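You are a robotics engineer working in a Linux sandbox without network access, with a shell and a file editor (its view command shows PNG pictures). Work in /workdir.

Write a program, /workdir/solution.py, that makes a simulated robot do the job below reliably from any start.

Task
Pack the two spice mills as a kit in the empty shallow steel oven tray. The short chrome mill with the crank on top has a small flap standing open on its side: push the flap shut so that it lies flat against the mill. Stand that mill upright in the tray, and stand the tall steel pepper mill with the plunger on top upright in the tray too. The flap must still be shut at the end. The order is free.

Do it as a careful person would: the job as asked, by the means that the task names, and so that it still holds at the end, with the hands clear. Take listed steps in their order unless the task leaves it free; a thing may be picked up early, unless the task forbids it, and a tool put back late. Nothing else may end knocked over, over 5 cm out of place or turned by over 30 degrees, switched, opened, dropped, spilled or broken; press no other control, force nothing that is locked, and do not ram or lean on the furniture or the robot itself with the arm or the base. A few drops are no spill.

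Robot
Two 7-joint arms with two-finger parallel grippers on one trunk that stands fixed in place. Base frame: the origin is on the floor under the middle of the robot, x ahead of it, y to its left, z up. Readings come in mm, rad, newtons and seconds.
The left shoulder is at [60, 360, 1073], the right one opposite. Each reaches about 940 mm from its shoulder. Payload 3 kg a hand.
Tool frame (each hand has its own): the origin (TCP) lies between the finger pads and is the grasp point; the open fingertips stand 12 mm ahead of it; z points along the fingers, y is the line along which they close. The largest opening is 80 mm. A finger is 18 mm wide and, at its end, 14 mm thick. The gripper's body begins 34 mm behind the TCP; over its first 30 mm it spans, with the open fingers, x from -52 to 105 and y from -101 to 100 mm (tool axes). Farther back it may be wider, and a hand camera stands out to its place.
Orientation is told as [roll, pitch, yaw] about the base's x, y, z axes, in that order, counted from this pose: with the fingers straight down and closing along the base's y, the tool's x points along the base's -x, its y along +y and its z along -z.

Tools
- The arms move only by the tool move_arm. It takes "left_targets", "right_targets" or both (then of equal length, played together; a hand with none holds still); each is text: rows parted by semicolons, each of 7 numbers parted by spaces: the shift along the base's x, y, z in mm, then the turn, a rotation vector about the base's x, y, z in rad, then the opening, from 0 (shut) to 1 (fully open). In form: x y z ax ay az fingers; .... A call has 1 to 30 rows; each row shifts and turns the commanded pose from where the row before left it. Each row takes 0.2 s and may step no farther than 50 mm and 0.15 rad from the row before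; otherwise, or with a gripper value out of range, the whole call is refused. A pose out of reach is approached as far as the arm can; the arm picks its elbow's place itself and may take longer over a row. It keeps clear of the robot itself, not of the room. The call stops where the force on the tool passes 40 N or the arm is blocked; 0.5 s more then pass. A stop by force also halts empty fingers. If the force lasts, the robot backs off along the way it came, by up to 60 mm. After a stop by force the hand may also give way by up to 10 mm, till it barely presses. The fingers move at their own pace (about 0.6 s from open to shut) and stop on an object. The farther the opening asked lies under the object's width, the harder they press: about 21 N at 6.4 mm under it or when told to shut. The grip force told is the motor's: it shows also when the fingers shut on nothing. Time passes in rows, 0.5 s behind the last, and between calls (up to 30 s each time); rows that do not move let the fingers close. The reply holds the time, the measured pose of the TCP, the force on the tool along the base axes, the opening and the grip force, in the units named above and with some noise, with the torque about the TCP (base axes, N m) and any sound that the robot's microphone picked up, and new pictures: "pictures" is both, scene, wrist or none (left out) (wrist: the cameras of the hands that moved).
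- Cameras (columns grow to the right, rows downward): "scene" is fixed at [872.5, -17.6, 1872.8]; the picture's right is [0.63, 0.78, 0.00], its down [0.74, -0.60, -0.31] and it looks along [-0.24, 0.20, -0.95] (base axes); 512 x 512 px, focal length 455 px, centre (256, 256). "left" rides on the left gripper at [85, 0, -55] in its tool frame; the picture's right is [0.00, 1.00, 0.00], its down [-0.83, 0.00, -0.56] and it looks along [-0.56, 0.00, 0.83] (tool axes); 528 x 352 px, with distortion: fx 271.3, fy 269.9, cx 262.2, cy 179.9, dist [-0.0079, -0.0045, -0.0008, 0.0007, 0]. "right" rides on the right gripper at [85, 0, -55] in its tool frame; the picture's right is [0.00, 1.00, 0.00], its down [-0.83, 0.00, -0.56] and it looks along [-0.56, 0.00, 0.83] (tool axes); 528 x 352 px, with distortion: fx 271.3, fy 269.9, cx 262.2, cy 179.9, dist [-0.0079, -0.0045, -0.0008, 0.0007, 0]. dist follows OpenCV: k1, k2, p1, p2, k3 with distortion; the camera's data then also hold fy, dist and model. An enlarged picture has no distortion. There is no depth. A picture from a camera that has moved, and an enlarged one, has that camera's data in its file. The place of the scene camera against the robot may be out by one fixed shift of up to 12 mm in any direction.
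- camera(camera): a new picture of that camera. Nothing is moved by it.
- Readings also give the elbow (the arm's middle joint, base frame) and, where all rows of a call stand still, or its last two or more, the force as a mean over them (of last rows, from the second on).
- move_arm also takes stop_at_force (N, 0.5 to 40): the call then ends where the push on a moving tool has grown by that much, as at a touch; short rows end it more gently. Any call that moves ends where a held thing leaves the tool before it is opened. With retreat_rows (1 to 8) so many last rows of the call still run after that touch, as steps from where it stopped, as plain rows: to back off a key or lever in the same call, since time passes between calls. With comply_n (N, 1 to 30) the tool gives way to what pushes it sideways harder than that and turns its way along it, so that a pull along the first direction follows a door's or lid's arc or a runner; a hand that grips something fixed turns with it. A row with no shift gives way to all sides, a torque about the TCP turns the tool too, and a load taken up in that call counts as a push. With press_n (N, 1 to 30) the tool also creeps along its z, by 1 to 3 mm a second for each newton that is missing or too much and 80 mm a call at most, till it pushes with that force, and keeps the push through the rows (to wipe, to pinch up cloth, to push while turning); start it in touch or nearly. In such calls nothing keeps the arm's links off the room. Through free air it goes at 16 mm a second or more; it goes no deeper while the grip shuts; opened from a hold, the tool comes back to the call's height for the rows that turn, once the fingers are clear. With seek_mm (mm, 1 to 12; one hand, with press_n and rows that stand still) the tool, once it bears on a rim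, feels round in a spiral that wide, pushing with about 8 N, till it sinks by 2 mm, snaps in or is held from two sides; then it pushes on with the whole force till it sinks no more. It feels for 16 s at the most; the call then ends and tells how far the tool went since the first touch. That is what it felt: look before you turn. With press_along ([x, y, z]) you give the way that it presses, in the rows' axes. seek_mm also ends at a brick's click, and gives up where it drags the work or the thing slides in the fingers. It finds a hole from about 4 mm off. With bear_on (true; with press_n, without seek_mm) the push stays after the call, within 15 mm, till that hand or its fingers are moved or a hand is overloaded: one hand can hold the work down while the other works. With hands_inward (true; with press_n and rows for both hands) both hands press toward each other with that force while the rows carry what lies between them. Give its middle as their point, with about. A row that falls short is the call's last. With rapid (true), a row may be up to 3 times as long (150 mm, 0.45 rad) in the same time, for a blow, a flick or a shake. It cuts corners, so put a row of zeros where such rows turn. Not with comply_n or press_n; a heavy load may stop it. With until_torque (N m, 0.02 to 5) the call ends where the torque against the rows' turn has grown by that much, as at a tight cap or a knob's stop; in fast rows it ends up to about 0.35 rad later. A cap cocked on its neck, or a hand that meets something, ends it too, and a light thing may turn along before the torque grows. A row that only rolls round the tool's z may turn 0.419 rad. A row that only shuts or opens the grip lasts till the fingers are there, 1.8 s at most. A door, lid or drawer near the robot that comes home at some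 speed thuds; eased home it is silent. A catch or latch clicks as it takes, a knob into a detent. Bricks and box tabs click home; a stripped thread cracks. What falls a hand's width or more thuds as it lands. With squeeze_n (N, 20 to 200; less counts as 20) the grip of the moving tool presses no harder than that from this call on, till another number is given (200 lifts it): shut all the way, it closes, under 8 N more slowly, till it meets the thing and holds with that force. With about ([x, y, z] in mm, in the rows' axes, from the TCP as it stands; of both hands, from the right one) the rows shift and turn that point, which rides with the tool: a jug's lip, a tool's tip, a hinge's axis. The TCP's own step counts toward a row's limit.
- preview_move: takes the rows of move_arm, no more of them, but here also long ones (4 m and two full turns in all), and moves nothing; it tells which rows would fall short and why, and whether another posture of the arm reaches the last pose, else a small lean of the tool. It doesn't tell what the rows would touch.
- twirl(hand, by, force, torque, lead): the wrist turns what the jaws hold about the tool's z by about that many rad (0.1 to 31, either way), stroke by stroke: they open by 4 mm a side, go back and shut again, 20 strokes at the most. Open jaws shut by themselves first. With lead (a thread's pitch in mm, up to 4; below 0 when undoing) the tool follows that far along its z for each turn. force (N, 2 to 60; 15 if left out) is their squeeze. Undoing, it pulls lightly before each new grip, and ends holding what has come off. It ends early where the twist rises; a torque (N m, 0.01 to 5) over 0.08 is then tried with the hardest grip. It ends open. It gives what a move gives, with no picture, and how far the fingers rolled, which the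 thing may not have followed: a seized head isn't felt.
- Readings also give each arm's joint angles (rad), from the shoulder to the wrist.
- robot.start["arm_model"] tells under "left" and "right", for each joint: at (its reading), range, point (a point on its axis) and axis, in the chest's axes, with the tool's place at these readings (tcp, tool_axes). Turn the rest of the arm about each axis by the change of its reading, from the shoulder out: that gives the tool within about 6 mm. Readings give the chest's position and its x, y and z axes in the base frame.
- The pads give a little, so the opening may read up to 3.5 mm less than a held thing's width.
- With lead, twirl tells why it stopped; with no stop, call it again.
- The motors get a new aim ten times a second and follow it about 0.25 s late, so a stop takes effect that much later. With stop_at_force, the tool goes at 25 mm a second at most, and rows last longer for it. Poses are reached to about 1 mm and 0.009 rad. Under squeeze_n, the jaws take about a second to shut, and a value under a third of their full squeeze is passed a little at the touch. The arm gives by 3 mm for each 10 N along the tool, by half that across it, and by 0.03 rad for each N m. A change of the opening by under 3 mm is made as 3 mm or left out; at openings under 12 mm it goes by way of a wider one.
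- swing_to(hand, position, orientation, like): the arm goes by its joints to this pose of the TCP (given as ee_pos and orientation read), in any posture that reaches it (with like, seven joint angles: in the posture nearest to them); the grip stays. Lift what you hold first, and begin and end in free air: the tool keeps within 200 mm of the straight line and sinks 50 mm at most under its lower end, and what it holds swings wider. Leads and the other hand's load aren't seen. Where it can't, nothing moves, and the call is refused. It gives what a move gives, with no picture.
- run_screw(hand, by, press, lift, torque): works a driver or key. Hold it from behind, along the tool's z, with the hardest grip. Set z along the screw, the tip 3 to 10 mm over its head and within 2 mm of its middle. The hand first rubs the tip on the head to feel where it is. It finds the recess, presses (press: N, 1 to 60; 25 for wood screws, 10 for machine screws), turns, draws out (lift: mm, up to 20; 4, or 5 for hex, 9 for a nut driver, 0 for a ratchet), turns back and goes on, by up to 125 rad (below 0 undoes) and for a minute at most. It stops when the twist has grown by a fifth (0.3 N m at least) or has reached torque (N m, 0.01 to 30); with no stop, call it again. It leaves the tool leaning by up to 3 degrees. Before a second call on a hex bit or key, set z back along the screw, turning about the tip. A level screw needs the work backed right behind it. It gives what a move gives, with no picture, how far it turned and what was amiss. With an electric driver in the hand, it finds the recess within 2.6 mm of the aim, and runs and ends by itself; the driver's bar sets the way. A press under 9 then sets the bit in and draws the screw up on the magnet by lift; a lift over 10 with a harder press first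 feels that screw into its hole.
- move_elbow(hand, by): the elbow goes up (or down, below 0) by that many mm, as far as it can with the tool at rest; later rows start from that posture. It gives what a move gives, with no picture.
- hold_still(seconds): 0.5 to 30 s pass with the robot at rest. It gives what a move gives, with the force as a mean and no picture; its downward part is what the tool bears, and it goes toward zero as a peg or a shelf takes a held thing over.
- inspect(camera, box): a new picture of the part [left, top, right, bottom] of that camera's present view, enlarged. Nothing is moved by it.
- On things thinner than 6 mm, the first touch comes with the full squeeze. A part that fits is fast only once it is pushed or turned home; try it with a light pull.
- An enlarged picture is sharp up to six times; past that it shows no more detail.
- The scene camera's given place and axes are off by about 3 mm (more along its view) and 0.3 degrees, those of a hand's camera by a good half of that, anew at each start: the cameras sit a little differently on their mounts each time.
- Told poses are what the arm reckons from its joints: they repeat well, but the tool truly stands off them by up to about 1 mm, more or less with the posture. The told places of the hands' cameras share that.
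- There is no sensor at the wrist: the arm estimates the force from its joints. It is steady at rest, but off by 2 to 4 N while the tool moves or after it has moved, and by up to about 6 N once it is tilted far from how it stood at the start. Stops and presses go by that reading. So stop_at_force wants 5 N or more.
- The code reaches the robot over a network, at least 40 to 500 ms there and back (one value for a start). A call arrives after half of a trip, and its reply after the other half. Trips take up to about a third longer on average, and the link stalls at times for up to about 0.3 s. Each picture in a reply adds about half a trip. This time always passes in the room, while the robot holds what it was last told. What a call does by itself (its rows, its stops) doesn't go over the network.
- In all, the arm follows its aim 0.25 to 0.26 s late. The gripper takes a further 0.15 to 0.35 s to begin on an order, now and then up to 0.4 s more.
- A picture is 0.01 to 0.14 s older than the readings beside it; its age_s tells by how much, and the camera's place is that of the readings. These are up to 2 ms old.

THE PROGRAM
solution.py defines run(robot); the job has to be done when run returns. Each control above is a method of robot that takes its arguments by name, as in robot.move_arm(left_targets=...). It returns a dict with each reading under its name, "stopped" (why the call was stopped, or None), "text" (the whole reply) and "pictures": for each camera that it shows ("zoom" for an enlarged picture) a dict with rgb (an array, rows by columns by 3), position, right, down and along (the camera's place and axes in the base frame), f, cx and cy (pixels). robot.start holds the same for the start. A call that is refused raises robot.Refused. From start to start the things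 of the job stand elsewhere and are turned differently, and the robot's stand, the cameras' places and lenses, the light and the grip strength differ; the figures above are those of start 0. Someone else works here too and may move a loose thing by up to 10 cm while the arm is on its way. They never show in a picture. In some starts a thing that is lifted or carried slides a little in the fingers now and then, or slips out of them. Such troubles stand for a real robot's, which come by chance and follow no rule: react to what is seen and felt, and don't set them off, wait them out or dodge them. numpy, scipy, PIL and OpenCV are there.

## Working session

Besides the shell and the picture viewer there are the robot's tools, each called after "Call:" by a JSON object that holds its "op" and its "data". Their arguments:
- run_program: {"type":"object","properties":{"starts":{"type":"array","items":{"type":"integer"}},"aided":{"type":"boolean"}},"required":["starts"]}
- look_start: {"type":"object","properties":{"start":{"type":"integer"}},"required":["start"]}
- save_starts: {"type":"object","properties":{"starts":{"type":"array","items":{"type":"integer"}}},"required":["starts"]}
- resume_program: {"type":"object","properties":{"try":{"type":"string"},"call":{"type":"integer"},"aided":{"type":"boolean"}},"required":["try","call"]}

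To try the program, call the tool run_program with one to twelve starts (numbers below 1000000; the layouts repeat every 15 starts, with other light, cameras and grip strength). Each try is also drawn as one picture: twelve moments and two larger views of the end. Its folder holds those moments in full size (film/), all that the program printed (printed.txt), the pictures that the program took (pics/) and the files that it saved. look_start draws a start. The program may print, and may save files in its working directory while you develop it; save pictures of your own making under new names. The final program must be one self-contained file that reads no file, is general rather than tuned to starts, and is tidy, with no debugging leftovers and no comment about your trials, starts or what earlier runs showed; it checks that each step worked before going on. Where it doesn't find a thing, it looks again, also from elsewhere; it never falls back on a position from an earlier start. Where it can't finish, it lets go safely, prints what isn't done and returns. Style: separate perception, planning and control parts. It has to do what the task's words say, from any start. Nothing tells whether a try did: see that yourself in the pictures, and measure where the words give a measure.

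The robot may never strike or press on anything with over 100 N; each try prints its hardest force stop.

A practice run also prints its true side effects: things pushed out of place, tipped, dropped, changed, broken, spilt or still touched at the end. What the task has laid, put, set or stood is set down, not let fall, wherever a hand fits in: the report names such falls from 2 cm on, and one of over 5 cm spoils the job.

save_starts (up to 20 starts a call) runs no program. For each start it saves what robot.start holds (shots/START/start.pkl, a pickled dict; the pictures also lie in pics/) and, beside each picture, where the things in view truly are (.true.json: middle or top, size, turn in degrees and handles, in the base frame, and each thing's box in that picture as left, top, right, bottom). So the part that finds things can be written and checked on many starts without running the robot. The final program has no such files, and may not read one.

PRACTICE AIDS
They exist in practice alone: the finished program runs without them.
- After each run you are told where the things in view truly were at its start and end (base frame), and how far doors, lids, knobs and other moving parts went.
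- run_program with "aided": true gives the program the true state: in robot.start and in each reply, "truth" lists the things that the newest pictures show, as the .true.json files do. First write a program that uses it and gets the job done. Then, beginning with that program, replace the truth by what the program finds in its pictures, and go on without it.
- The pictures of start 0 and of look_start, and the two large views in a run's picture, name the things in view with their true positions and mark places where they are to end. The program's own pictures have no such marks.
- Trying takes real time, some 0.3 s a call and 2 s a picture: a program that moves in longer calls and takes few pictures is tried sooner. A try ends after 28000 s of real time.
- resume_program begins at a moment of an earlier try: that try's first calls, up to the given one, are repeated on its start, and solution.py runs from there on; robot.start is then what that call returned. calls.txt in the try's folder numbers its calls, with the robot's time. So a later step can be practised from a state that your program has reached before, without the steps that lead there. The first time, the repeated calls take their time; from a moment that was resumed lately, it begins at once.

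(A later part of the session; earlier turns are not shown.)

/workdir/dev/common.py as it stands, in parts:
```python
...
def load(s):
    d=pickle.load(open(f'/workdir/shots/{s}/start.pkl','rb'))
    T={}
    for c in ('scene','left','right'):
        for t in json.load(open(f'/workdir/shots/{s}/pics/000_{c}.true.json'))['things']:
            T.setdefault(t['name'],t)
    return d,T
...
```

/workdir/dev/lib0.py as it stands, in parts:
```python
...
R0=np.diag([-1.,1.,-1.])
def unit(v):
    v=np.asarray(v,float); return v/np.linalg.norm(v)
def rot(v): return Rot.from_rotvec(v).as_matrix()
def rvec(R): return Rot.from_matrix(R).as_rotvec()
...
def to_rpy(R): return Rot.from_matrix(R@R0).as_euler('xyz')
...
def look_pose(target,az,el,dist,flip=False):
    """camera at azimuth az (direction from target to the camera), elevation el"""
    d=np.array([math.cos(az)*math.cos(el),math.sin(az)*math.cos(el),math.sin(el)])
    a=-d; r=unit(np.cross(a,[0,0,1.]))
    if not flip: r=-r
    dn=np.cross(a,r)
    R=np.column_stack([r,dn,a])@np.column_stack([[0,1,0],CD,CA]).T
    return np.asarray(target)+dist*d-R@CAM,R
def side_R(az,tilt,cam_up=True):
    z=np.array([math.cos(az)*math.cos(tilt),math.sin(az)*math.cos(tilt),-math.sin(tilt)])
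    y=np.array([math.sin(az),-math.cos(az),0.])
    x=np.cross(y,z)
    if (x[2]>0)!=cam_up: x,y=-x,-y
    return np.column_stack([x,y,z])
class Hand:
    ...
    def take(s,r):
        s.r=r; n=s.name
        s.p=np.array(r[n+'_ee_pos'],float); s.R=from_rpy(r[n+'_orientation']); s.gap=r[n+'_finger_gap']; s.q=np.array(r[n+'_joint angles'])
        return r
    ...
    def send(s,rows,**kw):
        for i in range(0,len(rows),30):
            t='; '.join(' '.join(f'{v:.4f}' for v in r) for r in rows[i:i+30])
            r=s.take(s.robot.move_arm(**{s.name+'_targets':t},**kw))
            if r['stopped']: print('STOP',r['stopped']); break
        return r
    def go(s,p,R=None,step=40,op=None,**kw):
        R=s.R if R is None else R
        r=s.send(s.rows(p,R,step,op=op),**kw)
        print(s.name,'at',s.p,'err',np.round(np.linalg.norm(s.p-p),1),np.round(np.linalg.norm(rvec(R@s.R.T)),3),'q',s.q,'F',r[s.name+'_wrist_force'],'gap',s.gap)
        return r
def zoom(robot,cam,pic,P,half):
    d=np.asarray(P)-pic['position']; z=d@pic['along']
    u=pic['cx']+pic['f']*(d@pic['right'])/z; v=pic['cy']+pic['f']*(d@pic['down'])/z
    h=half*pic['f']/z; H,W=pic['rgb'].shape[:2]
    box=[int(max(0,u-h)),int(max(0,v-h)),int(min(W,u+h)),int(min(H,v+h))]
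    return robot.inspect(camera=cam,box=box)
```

View /workdir/dev/a.png

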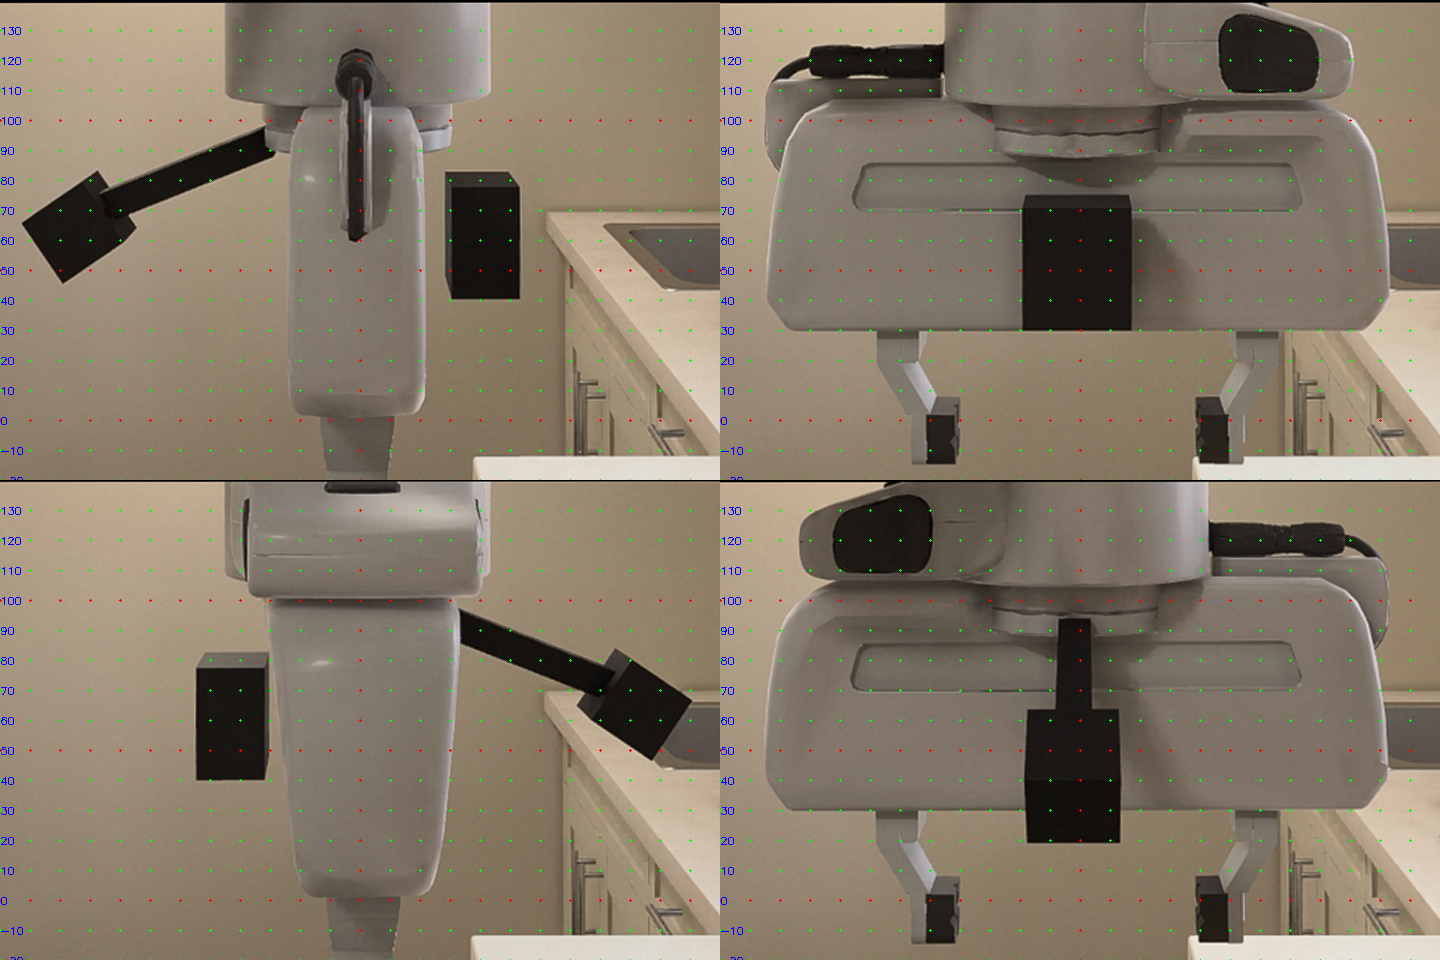

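View /workdir/dev/b.png

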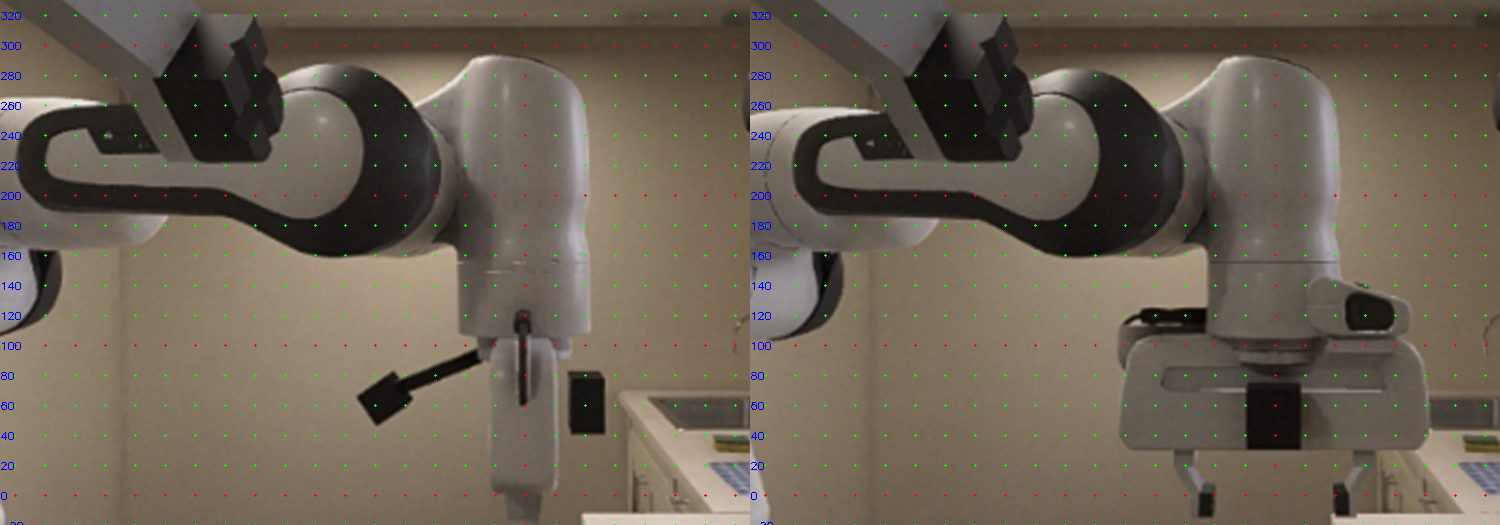

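```bash
cd /workdir/dev; cat > kin0.py <<'E'
import math, numpy as np
from lib0 import *
def skew(a): return np.array([[0,-a[2],a[1]],[a[2],0,-a[0]],[-a[1],a[0],0.]])
class Chain:
    def __init__(s,start,name):
        m=start['arm_model'][name]; C=np.array(start['chest axes']).T; o=np.array(start['chest position'])
        s.q0=np.array(m['at']); s.lo,s.hi=np.array(m['range']).T
        s.pt=np.array(m['point'])@C.T+o; s.ax=np.array([unit(C@a) for a in m['axis']])
        s.tcp=C@m['tcp']+o; s.R=Rot.from_matrix(C@np.array(m['tool_axes']).T).as_matrix()
        s.K=np.array([skew(a) for a in s.ax]); s.K2=s.K@s.K
    def frames(s,q):
        d=q-s.q0; J=np.eye(3)+np.sin(d)[:,None,None]*s.K+(1-np.cos(d))[:,None,None]*s.K2
        Rs=np.empty((7,3,3)); ts=np.empty((7,3)); R=np.eye(3); t=np.zeros(3)
        for i in range(7):
            t=t+R@(s.pt[i]-J[i]@s.pt[i]); R=R@J[i]; Rs[i]=R; ts[i]=t
        return Rs,ts
    def fk(s,q):
        Rs,ts=s.frames(q); p=Rs[6]@s.tcp+ts[6]
        ax=np.einsum('ijk,ik->ij',Rs,s.ax); pt=np.einsum('ijk,ik->ij',Rs,s.pt)+ts
        return p,Rs[6]@s.R,np.vstack([np.cross(ax,p-pt).T/1000,ax.T])
    def follow(s,q,p,R,n=20):
        p0,Ra,_=s.fk(q); w=rvec(R@Ra.T); q=q.copy()
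        for k in range(1,n+1):
            pk=p0+(p-p0)*k/n; Rk=rot(w*k/n)@Ra
            for it in range(3):
                a,B,J=s.fk(q); e=np.r_[(pk-a)/1000,rvec(Rk@B.T)]
                q=np.clip(q+J.T@np.linalg.solve(J@J.T+1e-5*np.eye(6),e),s.lo,s.hi)
        return q
E
python3 -c "
from kin0 import *; from common import *
d,T=load(0); c=Chain(d,'left'); np.set_printoptions(precision=3,suppress=True)
q=c.follow(c.q0,np.array([480,300,1250.]),R0); print(q)
for a in (-.5,-.99,-.5,0,.5): q=c.follow(q,np.array([480,300,1250.]),rot([0,0,a*math.pi])@R0); print(q)
c=Chain(d,'right'); p,R=look_pose([480,300,1360],math.radians(-90),math.radians(5),420); print(c.follow(c.q0,p,R))
c=Chain(d,'left'); q=c.q0; M=[665,385,970]
for az,el in ((180,35),(227,25),(227,45),(270,35),(300,45),(137,35)):
    p,R=look_pose(M,math.radians(az),math.radians(el),230); a,B,_=c.fk(q)
    q=c.follow(q,np.array([a[0],a[1],max(a[2],1180)]),B); q=c.follow(q,np.array([p[0],p[1],1180]),R); q=c.follow(q,p,R); print(q)
"
```

```text
[ 0.077 -0.416  0.051  2.04   0.02   1.517  0.122]
[ 0.339 -0.421 -0.154  2.04  -0.063  1.519 -1.369]
[ 0.611 -0.451 -0.362  2.037 -0.155  1.531 -2.821]
[ 0.338 -0.421 -0.153  2.04  -0.063  1.519 -1.37 ]
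[ 0.075 -0.416  0.052  2.04   0.021  1.517  0.122]
[-0.192 -0.433  0.259  2.038  0.108  1.523  1.61 ]
[ 0.786 -0.26  -0.282  1.691  0.715  1.277 -1.136]
[ 0.039 -0.256 -0.09   2.447 -0.008  0.588 -0.046]
[-0.2   -0.148  0.382  2.345 -0.612  0.727  1.429]
[-0.17  -0.047  0.251  2.095 -0.163  0.981  0.985]
[-0.074  0.228  0.311  1.763 -0.441  1.278  1.957]
[ 0.378  0.356 -0.335  1.534 -0.043  1.373  2.077]
[ 0.424 -0.13  -0.635  2.235  0.3    0.824 -1.15 ]
```

```bash
cd /workdir/dev; cat > kin1.py <<'E'
import math, numpy as np
from lib0 import *
def skew(a): return np.array([[0,-a[2],a[1]],[a[2],0,-a[0]],[-a[1],a[0],0.]])
class Chain:
    def __init__(s,start,name):
        m=start['arm_model'][name]; C=np.array(start['chest axes']).T; o=np.array(start['chest position'])
        s.q0=np.array(m['at']); s.lo,s.hi=np.array(m['range']).T
        s.pt=np.array(m['point'])@C.T+o; s.ax=np.array([unit(C@a) for a in m['axis']])
        s.tcp=C@m['tcp']+o; s.R=Rot.from_matrix(C@np.array(m['tool_axes']).T).as_matrix()
        s.K=np.array([skew(a) for a in s.ax]); s.K2=s.K@s.K
        W=s.pt[5]; E=s.pt[3]; f=s.ax[4]*np.sign(s.ax[4]@(W-E)); z=s.R[:,2]
        off=s.tcp-W; off-=z*(off@z); sd=unit(np.cross(z,off))
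        B=[(2,E+k*s.ax[3],68) for k in (-45,45)]
        B+=[(4,W+f*a+sd*b,r) for a,b,r in ((-290,0,62),(-230,0,62),(-180,35,55),(-130,80,40),(-70,88,42),(0,78,56),(0,30,58))]
        B+=[(5,W,52),(5,W+off/2,50)]+[(5,s.tcp-z*b,48) for b in (165,205,245)]
        B+=[(6,s.tcp+s.R@c,r) for c,r in (((0,0,-135),48),((14,70,-124),22),((-14,70,-124),22))]
        s.link=np.array([b[0] for b in B]); s.ctr=np.array([b[1] for b in B]); s.rad=np.array([b[2] for b in B],float)
    def frames(s,q):
        d=q-s.q0; J=np.eye(3)+np.sin(d)[...,None,None]*s.K+(1-np.cos(d))[...,None,None]*s.K2
        Rs=[];ts=[]; R=np.eye(3); t=0
        for i in range(7):
            t=t+(R@(s.pt[i]-J[:,i]@s.pt[i])[...,None])[...,0]; R=R@J[:,i]; Rs.append(R); ts.append(t)
        return np.stack(Rs,1),np.stack(ts,1)
    def fk(s,q):
        Rs,ts=s.frames(q); p=Rs[:,6]@s.tcp+ts[:,6]
        ax=np.einsum('nijk,ik->nij',Rs,s.ax); pt=np.einsum('nijk,ik->nij',Rs,s.pt)+ts
        return p,Rs[:,6]@s.R,np.concatenate([np.cross(ax,p[:,None]-pt)/1000,ax],2).transpose(0,2,1)
    def balls(s,q):
        Rs,ts=s.frames(q); return np.einsum('nijk,ik->nij',Rs[:,s.link],s.ctr)+ts[:,s.link]
    def solve(s,q,p,R,n,damp=1e-4):
        for it in range(n+1):
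            a,B,J=s.fk(q); e=np.concatenate([(p-a)/1000,Rot.from_matrix(R@B.transpose(0,2,1)).as_rotvec()],1)
            if it==n: break
            dq=(J.transpose(0,2,1)@np.linalg.solve(J@J.transpose(0,2,1)+damp*np.eye(6),e[...,None]))[...,0]
            dq*=np.minimum(1,0.5/np.abs(dq).max(1,keepdims=True).clip(1e-9))
            q=np.clip(q+dq,s.lo,s.hi)
        return q,(np.linalg.norm(e[:,:3],axis=1)<1e-3)&(np.linalg.norm(e[:,3:],axis=1)<5e-3),J
E
cat > feas.py <<'E'
from kin1 import *; from common import *
d,T=load(0); c=Chain(d,'left'); np.set_printoptions(precision=2,suppress=True,linewidth=200)
rng=np.random.default_rng(0)
heads=list(range(-120,121,15)); print('        ',heads)
for tilt in (20,):
  for up in (True,):
    for xy in ((480,300),(550,190),(550,340),(660,380),(750,230),(770,415),(860,450),(242,776)):
        out=[]
        for h in heads:
            R=side_R(math.radians(h),math.radians(tilt),up); p=np.array([*xy,968.])
            q,ok,J=c.solve(rng.uniform(c.lo,c.hi,(200,7)),p,R,40)
            cl=(c.balls(q)[...,2]-c.rad).min(1)-900; mg=np.minimum(q-c.lo,c.hi-q).min(1)
            ok&=mg>0.2
            out.append(int(cl[ok].max()) if ok.any() else -99)
        print(tilt,up,xy,out)
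E
time python3 feas.py
```

```text
         [-120, -105, -90, -75, -60, -45, -30, -15, 0, 15, 30, 45, 60, 75, 90, 105, 120]
20 True (480, 300) [66, 66, 66, 66, 66, 66, 66, -99, -99, 66, 66, 66, 66, 66, 66, 66, 66]
20 True (550, 190) [66, 66, 66, 66, 66, 66, -99, -99, 66, 66, 66, 66, 66, 66, 66, 66, 66]
20 True (550, 340) [66, 66, 66, 66, 66, 66, 66, -99, -99, 66, 66, 66, 66, 66, 66, 66, 66]
20 True (660, 380) [66, 66, 66, 66, 66, 66, 66, 66, -99, 66, 66, 66, 66, 66, 66, 66, 66]
20 True (750, 230) [66, 66, 66, 66, 66, 66, 66, -99, 66, 66, 66, 66, 66, 66, 66, -99, -99]
20 True (770, 415) [-99, -99, 66, 66, 66, 66, 66, 66, -99, 66, 66, 66, 66, 66, 66, 66, -99]
20 True (860, 450) [-99, -99, -99, 66, 66, 66, 66, 66, 66, 66, 66, 66, 60, 53, 26, -99, -99]
20 True (242, 776) [66, 66, 66, 66, 66, 66, 66, 66, 66, 66, 66, 66, -99, -99, 66, 66, 66]
real	0m7.065s
user	0m7.167s
sys	0m0.076s
```

```bash
cd /workdir/dev; cat > feas2.py <<'E'
from kin1 import *; from common import *
d,T=load(0); c=Chain(d,'left'); np.set_printoptions(precision=2,suppress=True,linewidth=200)
rng=np.random.default_rng(0)
for tilt in (12,20,27):
  for up in (True,False):
    for xy in ((480,360),(560,360),(660,360),(800,360)):
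        out=[]
        for h in (-20,-10,-5,0,5,10,20):
            R=side_R(math.radians(h),math.radians(tilt),up); p=np.array([*xy,968.])
            q,ok,J=c.solve(rng.uniform(c.lo,c.hi,(600,7)),p,R,50)
            cl=(c.balls(q)[...,2]-c.rad).min(1)-900; mg=np.minimum(q-c.lo,c.hi-q).min(1)
            ok&=cl>35
            out.append(round(float(mg[ok].max()),2) if ok.any() else -9)
            if h==0 and ok.any(): k=np.argmax(mg*ok); b=(q[k],c.balls(q[k:k+1])[0,0].round())
        print(tilt,up,xy,out,*b)
E
time python3 feas2.py
```

```text
Traceback (most recent call last):
  File "/workdir/dev/feas2.py", line 15, in <module>
    print(tilt,up,xy,out,*b)
                          ^
NameError: name 'b' is not defined

real	0m1.911s
user	0m2.004s
sys	0m0.043s
```

```bash
cd /workdir/dev; sed -i 's/        out=\[\]/        out=[]; b=()/' feas2.py; time python3 feas2.py
```

```text
12 True (480, 360) [0.22, 0.05, -9, -9, -9, 0.05, 0.22]
12 True (560, 360) [0.32, 0.02, -9, -9, -9, 0.02, 0.32]
12 True (660, 360) [0.32, 0.02, -9, -9, -9, 0.02, 0.32]
12 True (800, 360) [0.4, 0.06, -9, -9, -9, 0.06, 0.4]
12 False (480, 360) [0.17, 0.05, -9, -9, -9, 0.05, 0.22]
12 False (560, 360) [0.33, 0.02, -9, -9, -9, 0.02, 0.32]
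12 False (660, 360) [0.32, 0.02, -9, -9, -9, 0.02, 0.32]
12 False (800, 360) [0.4, 0.06, -9, -9, -9, 0.06, 0.39]
20 True (480, 360) [0.23, 0.1, -9, -9, -9, 0.1, 0.23]
20 True (560, 360) [0.37, 0.11, 0.01, -9, 0.01, 0.11, 0.37]
20 True (660, 360) [0.38, 0.14, 0.06, 0.02, 0.05, 0.14, 0.38] [-1.6  -1.4   1.7   2.39  2.84  0.81  1.61] [ 145.   41. 1071.]
20 True (800, 360) [0.51, 0.23, 0.14, 0.11, 0.14, 0.23, 0.5] [ 1.15  1.33 -1.35  1.86  2.75  0.63  1.58] [ 255.   95. 1086.]
20 False (480, 360) [0.23, 0.1, -9, -9, -9, 0.09, 0.22]
20 False (560, 360) [0.37, 0.11, 0.01, -9, 0.01, 0.08, 0.32]
20 False (660, 360) [0.38, 0.14, 0.06, 0.02, 0.05, 0.11, 0.34] [-1.6  -1.38  1.7   2.39  2.84  0.8  -1.56] [ 146.   42. 1079.]
20 False (800, 360) [0.51, 0.23, 0.14, 0.11, 0.14, 0.19, 0.4] [ 1.15  1.34 -1.35  1.86  2.75  0.63 -1.56] [ 255.   95. 1086.]
27 True (480, 360) [0.26, 0.18, 0.15, 0.14, 0.15, 0.17, 0.26] [-1.06 -1.08  1.49  2.9   2.73  0.7   1.41] [ -11.   59. 1187.]
27 True (560, 360) [0.43, 0.27, 0.21, 0.19, 0.21, 0.27, 0.43] [-1.33 -1.34  1.64  2.69  2.67  0.84  1.68] [  61.   31. 1096.]
27 True (660, 360) [0.5, 0.31, 0.26, 0.24, 0.25, 0.31, 0.5] [ 1.52  1.27 -1.46  2.37  2.63  0.77  1.64] [ 154.   46. 1113.]
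27 True (800, 360) [0.69, 0.44, 0.38, 0.36, 0.38, 0.44, 0.69] [ 1.09  1.14 -1.25  1.82  2.51  0.54  1.58] [ 264.  110. 1143.]
27 False (480, 360) [0.26, 0.18, 0.15, 0.14, 0.15, 0.18, 0.26] [-1.06 -1.09  1.49  2.9   2.73  0.71 -1.73] [ -11.   59. 1186.]
27 False (560, 360) [0.43, 0.27, 0.21, 0.19, 0.21, 0.25, 0.34] [ 1.81  1.33 -1.51  2.69  2.67  0.84 -1.48] [  62.   31. 1099.]
27 False (660, 360) [0.5, 0.31, 0.25, 0.24, 0.25, 0.29, 0.39] [ 1.52  1.25 -1.45  2.36  2.63  0.76 -1.53] [ 154.   48. 1120.]
27 False (800, 360) [0.69, 0.44, 0.38, 0.36, 0.38, 0.43, 0.55] [ 1.08  1.13 -1.24  1.82  2.51  0.53 -1.57] [ 264.  111. 1145.]
real	0m34.156s
user	0m34.267s
sys	0m0.068s
```

```bash
cd /workdir; cat > dev/ex3.py <<'E'
def truth(r,name):
    for t in r['truth'] if isinstance(r['truth'],list) else r['truth']['things']:
        if t['name']==name: return t
def rep(robot,tag):
    r=robot.camera(camera='scene'); r2=robot.camera(camera='left')
    out=[]
    for n in ('chrome crank mill','mill hatch','mill crank'):
        t=truth(r,n) or truth(r2,n)
        out.append(t and {k:t[k] for k in ('centre','now','tilt','yaw') if k in t})
    print(tag,out)
def run(robot):
    np.set_printoptions(precision=2,suppress=True)
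    L=Hand(robot,'left'); c=Chain(robot.start,'left'); rng=np.random.default_rng(0)
    m=truth(robot.start,'chrome crank mill'); M=np.array([*m['centre'][:2],900.]); az=math.radians(m['yaw']-90)
    fd=np.array([math.cos(az),math.sin(az),0]); best=None
    for h in (az+math.pi/2,az-math.pi/2):
        R=side_R(h,math.radians(20)); hd=np.array([math.cos(h),math.sin(h),0])
        g=M+[0,0,68]-4*R[:,2]+12.5*fd
        q,ok,J=c.solve(rng.uniform(c.lo,c.hi,(400,7)),g,R,50); sc=np.full(len(q),9.)
        path=[g-hd*k*20 for k in range(6)]+[g-hd*100+[0,0,k*25] for k in range(1,9)]
        for p in path:
            q,o,J=c.solve(q,p,R,3); ok&=o
            sc=np.minimum(sc,np.minimum(((c.balls(q)[...,2]-c.rad).min(1)-900)/100,np.minimum(q-c.lo,c.hi-q).min(1)))
        sc=np.where(ok,sc-0.02*np.abs(q-L.q).sum(1),-9); k=sc.argmax(); print(h,sc[k],q[k])
        if best is None or sc[k]>best[0]: best=(sc[k],q[k],R,g,hd,path[-1])
    _,q,R,g,hd,top=best
    L.go([L.p[0],L.p[1],1280])
    r=L.take(robot.swing_to(hand='left',position=list(top),orientation=list(to_rpy(R)),like=list(q))); print(r['text'])
    L.go(g-hd*100,R,pictures='wrist'); L.go(g-hd*50,R,pictures='wrist'); L.go(g,R,step=10,stop_at_force=8,pictures='wrist'); rep(robot,'at')
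    # free push with the flap finger only
    for k in (6,12,18,22,26):
        L.go(g-k*fd,R,step=2); rep(robot,f'push {k}')
    L.go(g-11*fd,R,step=5); rep(robot,'back')
    r=L.go(g-11*fd,R,op=0); L.send([[0]*6+[0]]*4); print(L.r['text']); rep(robot,'shut')
    L.go(L.p+[0,0,30],R,step=10); rep(robot,'lift'); print(robot.hold_still(seconds=1)['text'])
    r=L.go(L.p-[0,0,36],R,step=4,stop_at_force=5); print(r['text']); rep(robot,'down')
    L.send([[0]*6+[1]]*4); L.open=1; rep(robot,'open')
    L.go(L.p-hd*80,R,step=20); L.go(L.p+[0,0,30],R); rep(robot,'away')
    c=robot.camera(camera='left')['pictures']['left']; z=zoom(robot,'left',c,M+[0,0,70],70)['pictures']['zoom']
    pickle.dump([c,z],open('ex.pkl','wb'))
E
(cat dev/lib0.py; grep -v "^from lib0" dev/kin1.py; cat dev/ex3.py) > solution.py
```

```text
(no output)
```

Call:
{"op": "run_program", "data": {"starts": [0], "aided": true}}

```text
start 0: the program ran to its end; ended at 39 s after 45 calls; force stops 0; side effects: none; picture: runs/004_start0/film.png
truly, at the start (base frame, mm): mill hatch middle [692.0, 359.0, 972.0], turned to 40.0 degrees (shut 0.0, open 40.0); chrome crank mill middle [665.0, 385.0, 957.0], turned 47.0 degrees; oven tray middle [725.0, 155.0, 909.0], turned -93.0 degrees; steel pepper mill middle [800.0, -210.0, 944.0], turned -90.0 degrees; mill crank middle [670.0, 350.0, 1023.0], turned to -0.0 degrees (shut 0.0, open 360.0); pepper mill plunger middle [800.0, -210.0, 1092.0], slid to -0.0 (shut 0.0, open 16.0); pepper mill barrel middle [800.0, -210.0, 1026.0], turned -90.0 degrees
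truly, at the end (base frame, mm): mill hatch middle [682.0, 369.0, 978.0], turned to 0.0 degrees (shut 0.0, open 40.0); chrome crank mill middle [665.0, 385.0, 957.0], turned 47.0 degrees; oven tray middle [725.0, 155.0, 909.0], turned -93.0 degrees; steel pepper mill middle [800.0, -210.0, 944.0], turned -90.0 degrees; mill crank middle [670.0, 351.0, 1023.0], turned to -0.0 degrees (shut 0.0, open 360.0); spice grater middle [927.0, 375.0, 947.0], turned -93.0 degrees; cinnamon stick middle [953.0, 187.0, 942.0], turned -148.0 degrees; pepper mill plunger middle [800.0, -210.0, 1092.0], slid to -0.0 (shut 0.0, open 16.0); pepper mill barrel middle [800.0, -210.0, 1026.0], turned -90.0 degrees
truly, parts that move: mill hatch turns from 0 (shut) to 40 (open) degrees: 40 at the start, -0 to 40 on the way, 0 at the end; mill crank turns from 0 (shut) to 360 (open) degrees: -0 at the start, -0 to -0 on the way, -0 at the end; pepper mill plunger slides from 0 (shut) to 16 (open) mm: -0 at the start, -0 to -0 on the way, -0 at the end
left_joint angles: [0.016, 0.175, 0.134, 2.264, -1.819, 0.934, -0.74]
left_elbow: [194.9, 346.7, 1370.0]
right_ee_pos: [478.3, -82.4, 1243.5]
right_orientation: [0.0, 0.0, 0.0]
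right_wrist_force: [-0.2, -0.1, -1.2]
right_mean force: [-0.08, -0.13, -1.25]
right_ft_torque: [0.12, 0.06, -0.07]
right_finger_gap: 79.9
right_finger_force: 0.0
right_joint angles: [0.483, -0.182, 0.093, 1.831, 0.017, 1.492, 0.572]
right_elbow: [78.1, -341.9, 1399.0]
chest position: [0.4, 0.0, 1072.9]
chest axes: [[1.0, 0.0, -0.0001], [0.0, 1.0, 0.0], [0.0001, 0.0, 1.0]]
STOP stopped in row 9 (left hand): the force on the tool changed by as much as was asked; the commanded pose now lies on the row's line, as far along as the tool got
left at [663.6 381.3 968.8] err 5.3 0.003 q [ 0.02  0.24  0.13  2.26 -1.86  0.96 -0.67] F [-2.5, -1.8, -3.1] gap 46.9
time_s: 32.3
left_ee_pos: [663.6, 381.3, 968.8]
left_orientation: [0.005, 1.22, -2.319]
left_wrist_force: [-2.5, -1.8, -3.1]
left_ft_torque: [0.2, -0.04, 0.16]
left_finger_gap: 46.9
left_finger_force: 20.4
left_joint angles: [0.021, 0.237, 0.131, 2.258, -1.861, 0.956, -0.674]
left_elbow: [213.9, 346.1, 1361.1]
right_ee_pos: [478.2, -82.4, 1243.5]
right_orientation: [0.0, 0.0, 0.0]
right_wrist_force: [-0.1, -0.2, -1.3]
right_ft_torque: [0.13, 0.04, -0.16]
right_finger_gap: 79.9
right_finger_force: 0.2
right_joint angles: [0.483, -0.182, 0.093, 1.831, 0.017, 1.492, 0.572]
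right_elbow: [78.1, -341.9, 1399.0]
left joints allow a turn about the tool's z of: [2.967, -2.618]
chest position: [0.3, 0.1, 1072.9]
chest axes: [[1.0, 0.0, 0.0], [0.0, 1.0, -0.0001], [0.0, 0.0001, 1.0]]
stopped in row 9 (left hand): the force on the tool changed by as much as was asked; the commanded pose now lies on the row's line, as far along as the tool got
down [{'centre': [665.0, 385.0, 958.0], 'tilt': 0, 'yaw': 47.0}, {'centre': [682.0, 369.0, 979.0], 'now': -0.0}, {'centre': [670.0, 351.0, 1023.0], 'now': -0.0}]
open [{'centre': [665.0, 385.0, 957.0], 'tilt': 0, 'yaw': 47.0}, {'centre': [682.0, 369.0, 978.0], 'now': 0.0}, {'centre': [670.0, 351.0, 1023.0], 'now': -0.0}]
left at [609.  322.7 968.9] err 0.1 0.005 q [ 0.11  0.14  0.2   2.39 -1.75  1.06 -0.64] F [-1.0, -1.1, -1.7] gap 79.9
left at [609.2 322.5 999.4] err 0.6 0.006 q [ 0.1   0.08  0.2   2.4  -1.69  1.04 -0.73] F [-2.1, -1.9, -0.2] gap 79.9
away [{'centre': [665.0, 385.0, 957.0], 'tilt': 0, 'yaw': 47.0}, {'centre': [682.0, 369.0, 978.0], 'now': 0.0}, {'centre': [670.0, 351.0, 1023.0], 'now': -0.0}]
```

```bash
cd /workdir; d=$(ls -d runs/*|tail -1); echo $d; grep -v "^right_\|^chest" $d/printed.txt | cut -c1-260
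```

```text
runs/004_start0
0.8203047484373348 0.5657376842441222 [ 0.09 -0.22  0.25  2.32 -1.4   1.02 -1.15]
-2.321287905152458 -9.0 [-2.86 -1.23  1.39  0.1   2.86  2.54 -3.65]
left at [ 417.7  361.  1280.1] err 0.4 0.002 q [ 0.04 -0.59 -0.03  2.1  -0.02  1.63  0.02] F [0.9, -0.7, -0.3] gap 79.9
time_s: 4.4
left_ee_pos: [603.4, 299.9, 1169.2]
left_orientation: [-0.01, 1.218, -2.334]
left_wrist_force: [-1.3, -1.3, -2.0]
left_ft_torque: [0.24, 0.13, 0.19]
left_finger_gap: 79.9
left_finger_force: 0.1
left_joint angles: [0.124, -0.22, 0.222, 2.318, -1.403, 1.025, -1.152]
left_elbow: [67.2, 341.1, 1398.9]
left at [603.5 300.8 969.6] err 0.3 0.008 q [ 0.13  0.15  0.24  2.39 -1.7   1.1  -0.65] F [-2.3, -2.0, -0.7] gap 79.9
left at [637.4 336.7 969.5] err 0.5 0.008 q [ 0.07  0.2   0.19  2.31 -1.77  1.03 -0.68] F [-1.6, -1.4, -1.2] gap 79.9
left at [672.1 375.2 969.1] err 1.6 0.004 q [ 0.02  0.26  0.14  2.23 -1.85  0.96 -0.69] F [-2.5, -2.1, -1.7] gap 79.9
at [{'centre': [665.0, 385.0, 957.0], 'tilt': 0, 'yaw': 47.0}, {'centre': [692.0, 359.0, 972.0], 'now': 40.0}, {'centre': [670.0, 350.0, 1023.0], 'now': -0.0}]
left at [667.1 377.4 969.6] err 0.5 0.004 q [ 0.02  0.25  0.14  2.24 -1.85  0.97 -0.68] F [-1.4, -0.9, -1.8] gap 79.9
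push 6 [{'centre': [665.0, 385.0, 957.0], 'tilt': 0, 'yaw': 47.0}, {'centre': [692.0, 359.0, 973.0], 'now': 39.0}, {'centre': [670.0, 350.0, 1023.0], 'now': -0.0}]
left at [662.4 382.2 968.5] err 1.0 0.004 q [ 0.02  0.24  0.14  2.26 -1.86  0.96 -0.67] F [-0.8, -0.7, -1.7] gap 79.9
push 12 [{'centre': [665.0, 385.0, 957.0], 'tilt': 0, 'yaw': 47.0}, {'centre': [691.0, 361.0, 974.0], 'now': 32.4}, {'centre': [670.0, 350.0, 1023.0], 'now': -0.0}]
left at [658.9 385.7 969.8] err 0.7 0.007 q [ 0.01  0.22  0.13  2.27 -1.86  0.95 -0.68] F [-1.3, -2.0, -0.8] gap 79.9
push 18 [{'centre': [665.0, 385.0, 957.0], 'tilt': 0, 'yaw': 47.0}, {'centre': [689.0, 363.0, 976.0], 'now': 22.3}, {'centre': [670.0, 350.0, 1023.0], 'now': -0.0}]
left at [655.1 388.5 969.3] err 0.5 0.006 q [ 0.01  0.22  0.13  2.29 -1.88  0.96 -0.66] F [-0.6, -1.6, -1.2] gap 79.9
push 22 [{'centre': [665.0, 385.0, 957.0], 'tilt': 0, 'yaw': 47.0}, {'centre': [686.0, 365.0, 978.0], 'now': 12.0}, {'centre': [670.0, 350.0, 1023.0], 'now': -0.0}]
left at [652.9 391.4 969.5] err 0.4 0.007 q [ 0.01  0.21  0.13  2.29 -1.88  0.94 -0.66] F [-0.6, -1.6, -1.3] gap 79.9
push 26 [{'centre': [665.0, 385.0, 957.0], 'tilt': 0, 'yaw': 47.0}, {'centre': [684.0, 368.0, 978.0], 'now': 3.4}, {'centre': [670.0, 351.0, 1023.0], 'now': -0.0}]
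left at [663.  381.9 970.1] err 1.1 0.008 q [ 0.02  0.24  0.13  2.26 -1.85  0.96 -0.68] F [-1.0, -1.4, -0.7] gap 79.9
back [{'centre': [665.0, 385.0, 957.0], 'tilt': 0, 'yaw': 47.0}, {'centre': [684.0, 368.0, 978.0], 'now': 3.4}, {'centre': [670.0, 351.0, 1023.0], 'now': -0.0}]
left at [663.4 380.5 968.8] err 0.9 0.002 q [ 0.02  0.24  0.13  2.26 -1.86  0.96 -0.67] F [-1.1, -1.6, -1.7] gap 46.9
time_s: 25.3
left_ee_pos: [663.5, 380.5, 968.8]
left_orientation: [0.004, 1.222, -2.321]
left_wrist_force: [-1.2, -1.8, -1.7]
left_mean force: [-1.14, -1.72, -1.73]
left_ft_torque: [0.35, -0.02, 0.19]
left_finger_gap: 46.9
left_finger_force: 21.0
left_joint angles: [0.019, 0.239, 0.134, 2.258, -1.861, 0.96, -0.672]
left_elbow: [213.8, 346.0, 1361.0]
left joints allow a turn about the tool's z of: [2.967, -2.618]
shut [{'centre': [665.0, 385.0, 958.0], 'tilt': 0, 'yaw': 47.0}, {'centre': [682.0, 368.0, 979.0], 'now': -0.0}, {'centre': [670.0, 350.0, 1023.0], 'now': -0.0}]
left at [663.6 380.6 999.5] err 0.7 0.003 q [ 0.02  0.17  0.13  2.26 -1.82  0.93 -0.74] F [-1.4, -2.2, -4.9] gap 46.9
lift [{'centre': [665.0, 385.0, 988.0], 'tilt': 0, 'yaw': 47.0}, {'centre': [682.0, 368.0, 1009.0], 'now': -0.0}, {'centre': [670.0, 350.0, 1054.0], 'now': -0.0}]
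time_s: 29.7
left_ee_pos: [663.7, 380.7, 998.8]
left_orientation: [0.004, 1.22, -2.319]
left_wrist_force: [-1.6, -2.4, -5.0]
left_mean force: [-1.47, -2.4, -4.96]
left_ft_torque: [0.37, -0.05, 0.13]
left_finger_gap: 46.9
left_finger_force: 21.1
left_joint angles: [0.016, 0.175, 0.134, 2.264, -1.819, 0.934, -0.74]
left_elbow: [194.9, 346.7, 1370.0]
STOP stopped in row 9 (left hand): the force on the tool changed by as much as was asked; the commanded pose now lies on the row's line, as far along as the tool got
left at [663.6 381.3 968.8] err 5.3 0.003 q [ 0.02  0.24  0.13  2.26 -1.86  0.96 -0.67] F [-2.5, -1.8, -3.1] gap 46.9
time_s: 32.3
left_ee_pos: [663.6, 381.3, 968.8]
left_orientation: [0.005, 1.22, -2.319]
left_wrist_force: [-2.5, -1.8, -3.1]
left_ft_torque: [0.2, -0.04, 0.16]
left_finger_gap: 46.9
left_finger_force: 20.4
left_joint angles: [0.021, 0.237, 0.131, 2.258, -1.861, 0.956, -0.674]
left_elbow: [213.9, 346.1, 1361.1]
left joints allow a turn about the tool's z of: [2.967, -2.618]
stopped in row 9 (left hand): the force on the tool changed by as much as was asked; the commanded pose now lies on the row's line, as far along as the tool got
down [{'centre': [665.0, 385.0, 958.0], 'tilt': 0, 'yaw': 47.0}, {'centre': [682.0, 369.0, 979.0], 'now': -0.0}, {'centre': [670.0, 351.0, 1023.0], 'now': -0.0}]
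open [{'centre': [665.0, 385.0, 957.0], 'tilt': 0, 'yaw': 47.0}, {'centre': [682.0, 369.0, 978.0], 'now': 0.0}, {'centre': [670.0, 351.0, 1023.0], 'now': -0.0}]
left at [609.  322.7 968.9] err 0.1 0.005 q [ 0.11  0.14  0.2   2.39 -1.75  1.06 -0.64] F [-1.0, -1.1, -1.7] gap 79.9
left at [609.2 322.5 999.4] err 0.6 0.006 q [ 0.1   0.08  0.2   2.4  -1.69  1.04 -0.73] F [-2.1, -1.9, -0.2] gap 79.9
away [{'centre': [665.0, 385.0, 957.0], 'tilt': 0, 'yaw': 47.0}, {'centre': [682.0, 369.0, 978.0], 'now': 0.0}, {'centre': [670.0, 351.0, 1023.0], 'now': -0.0}]
```

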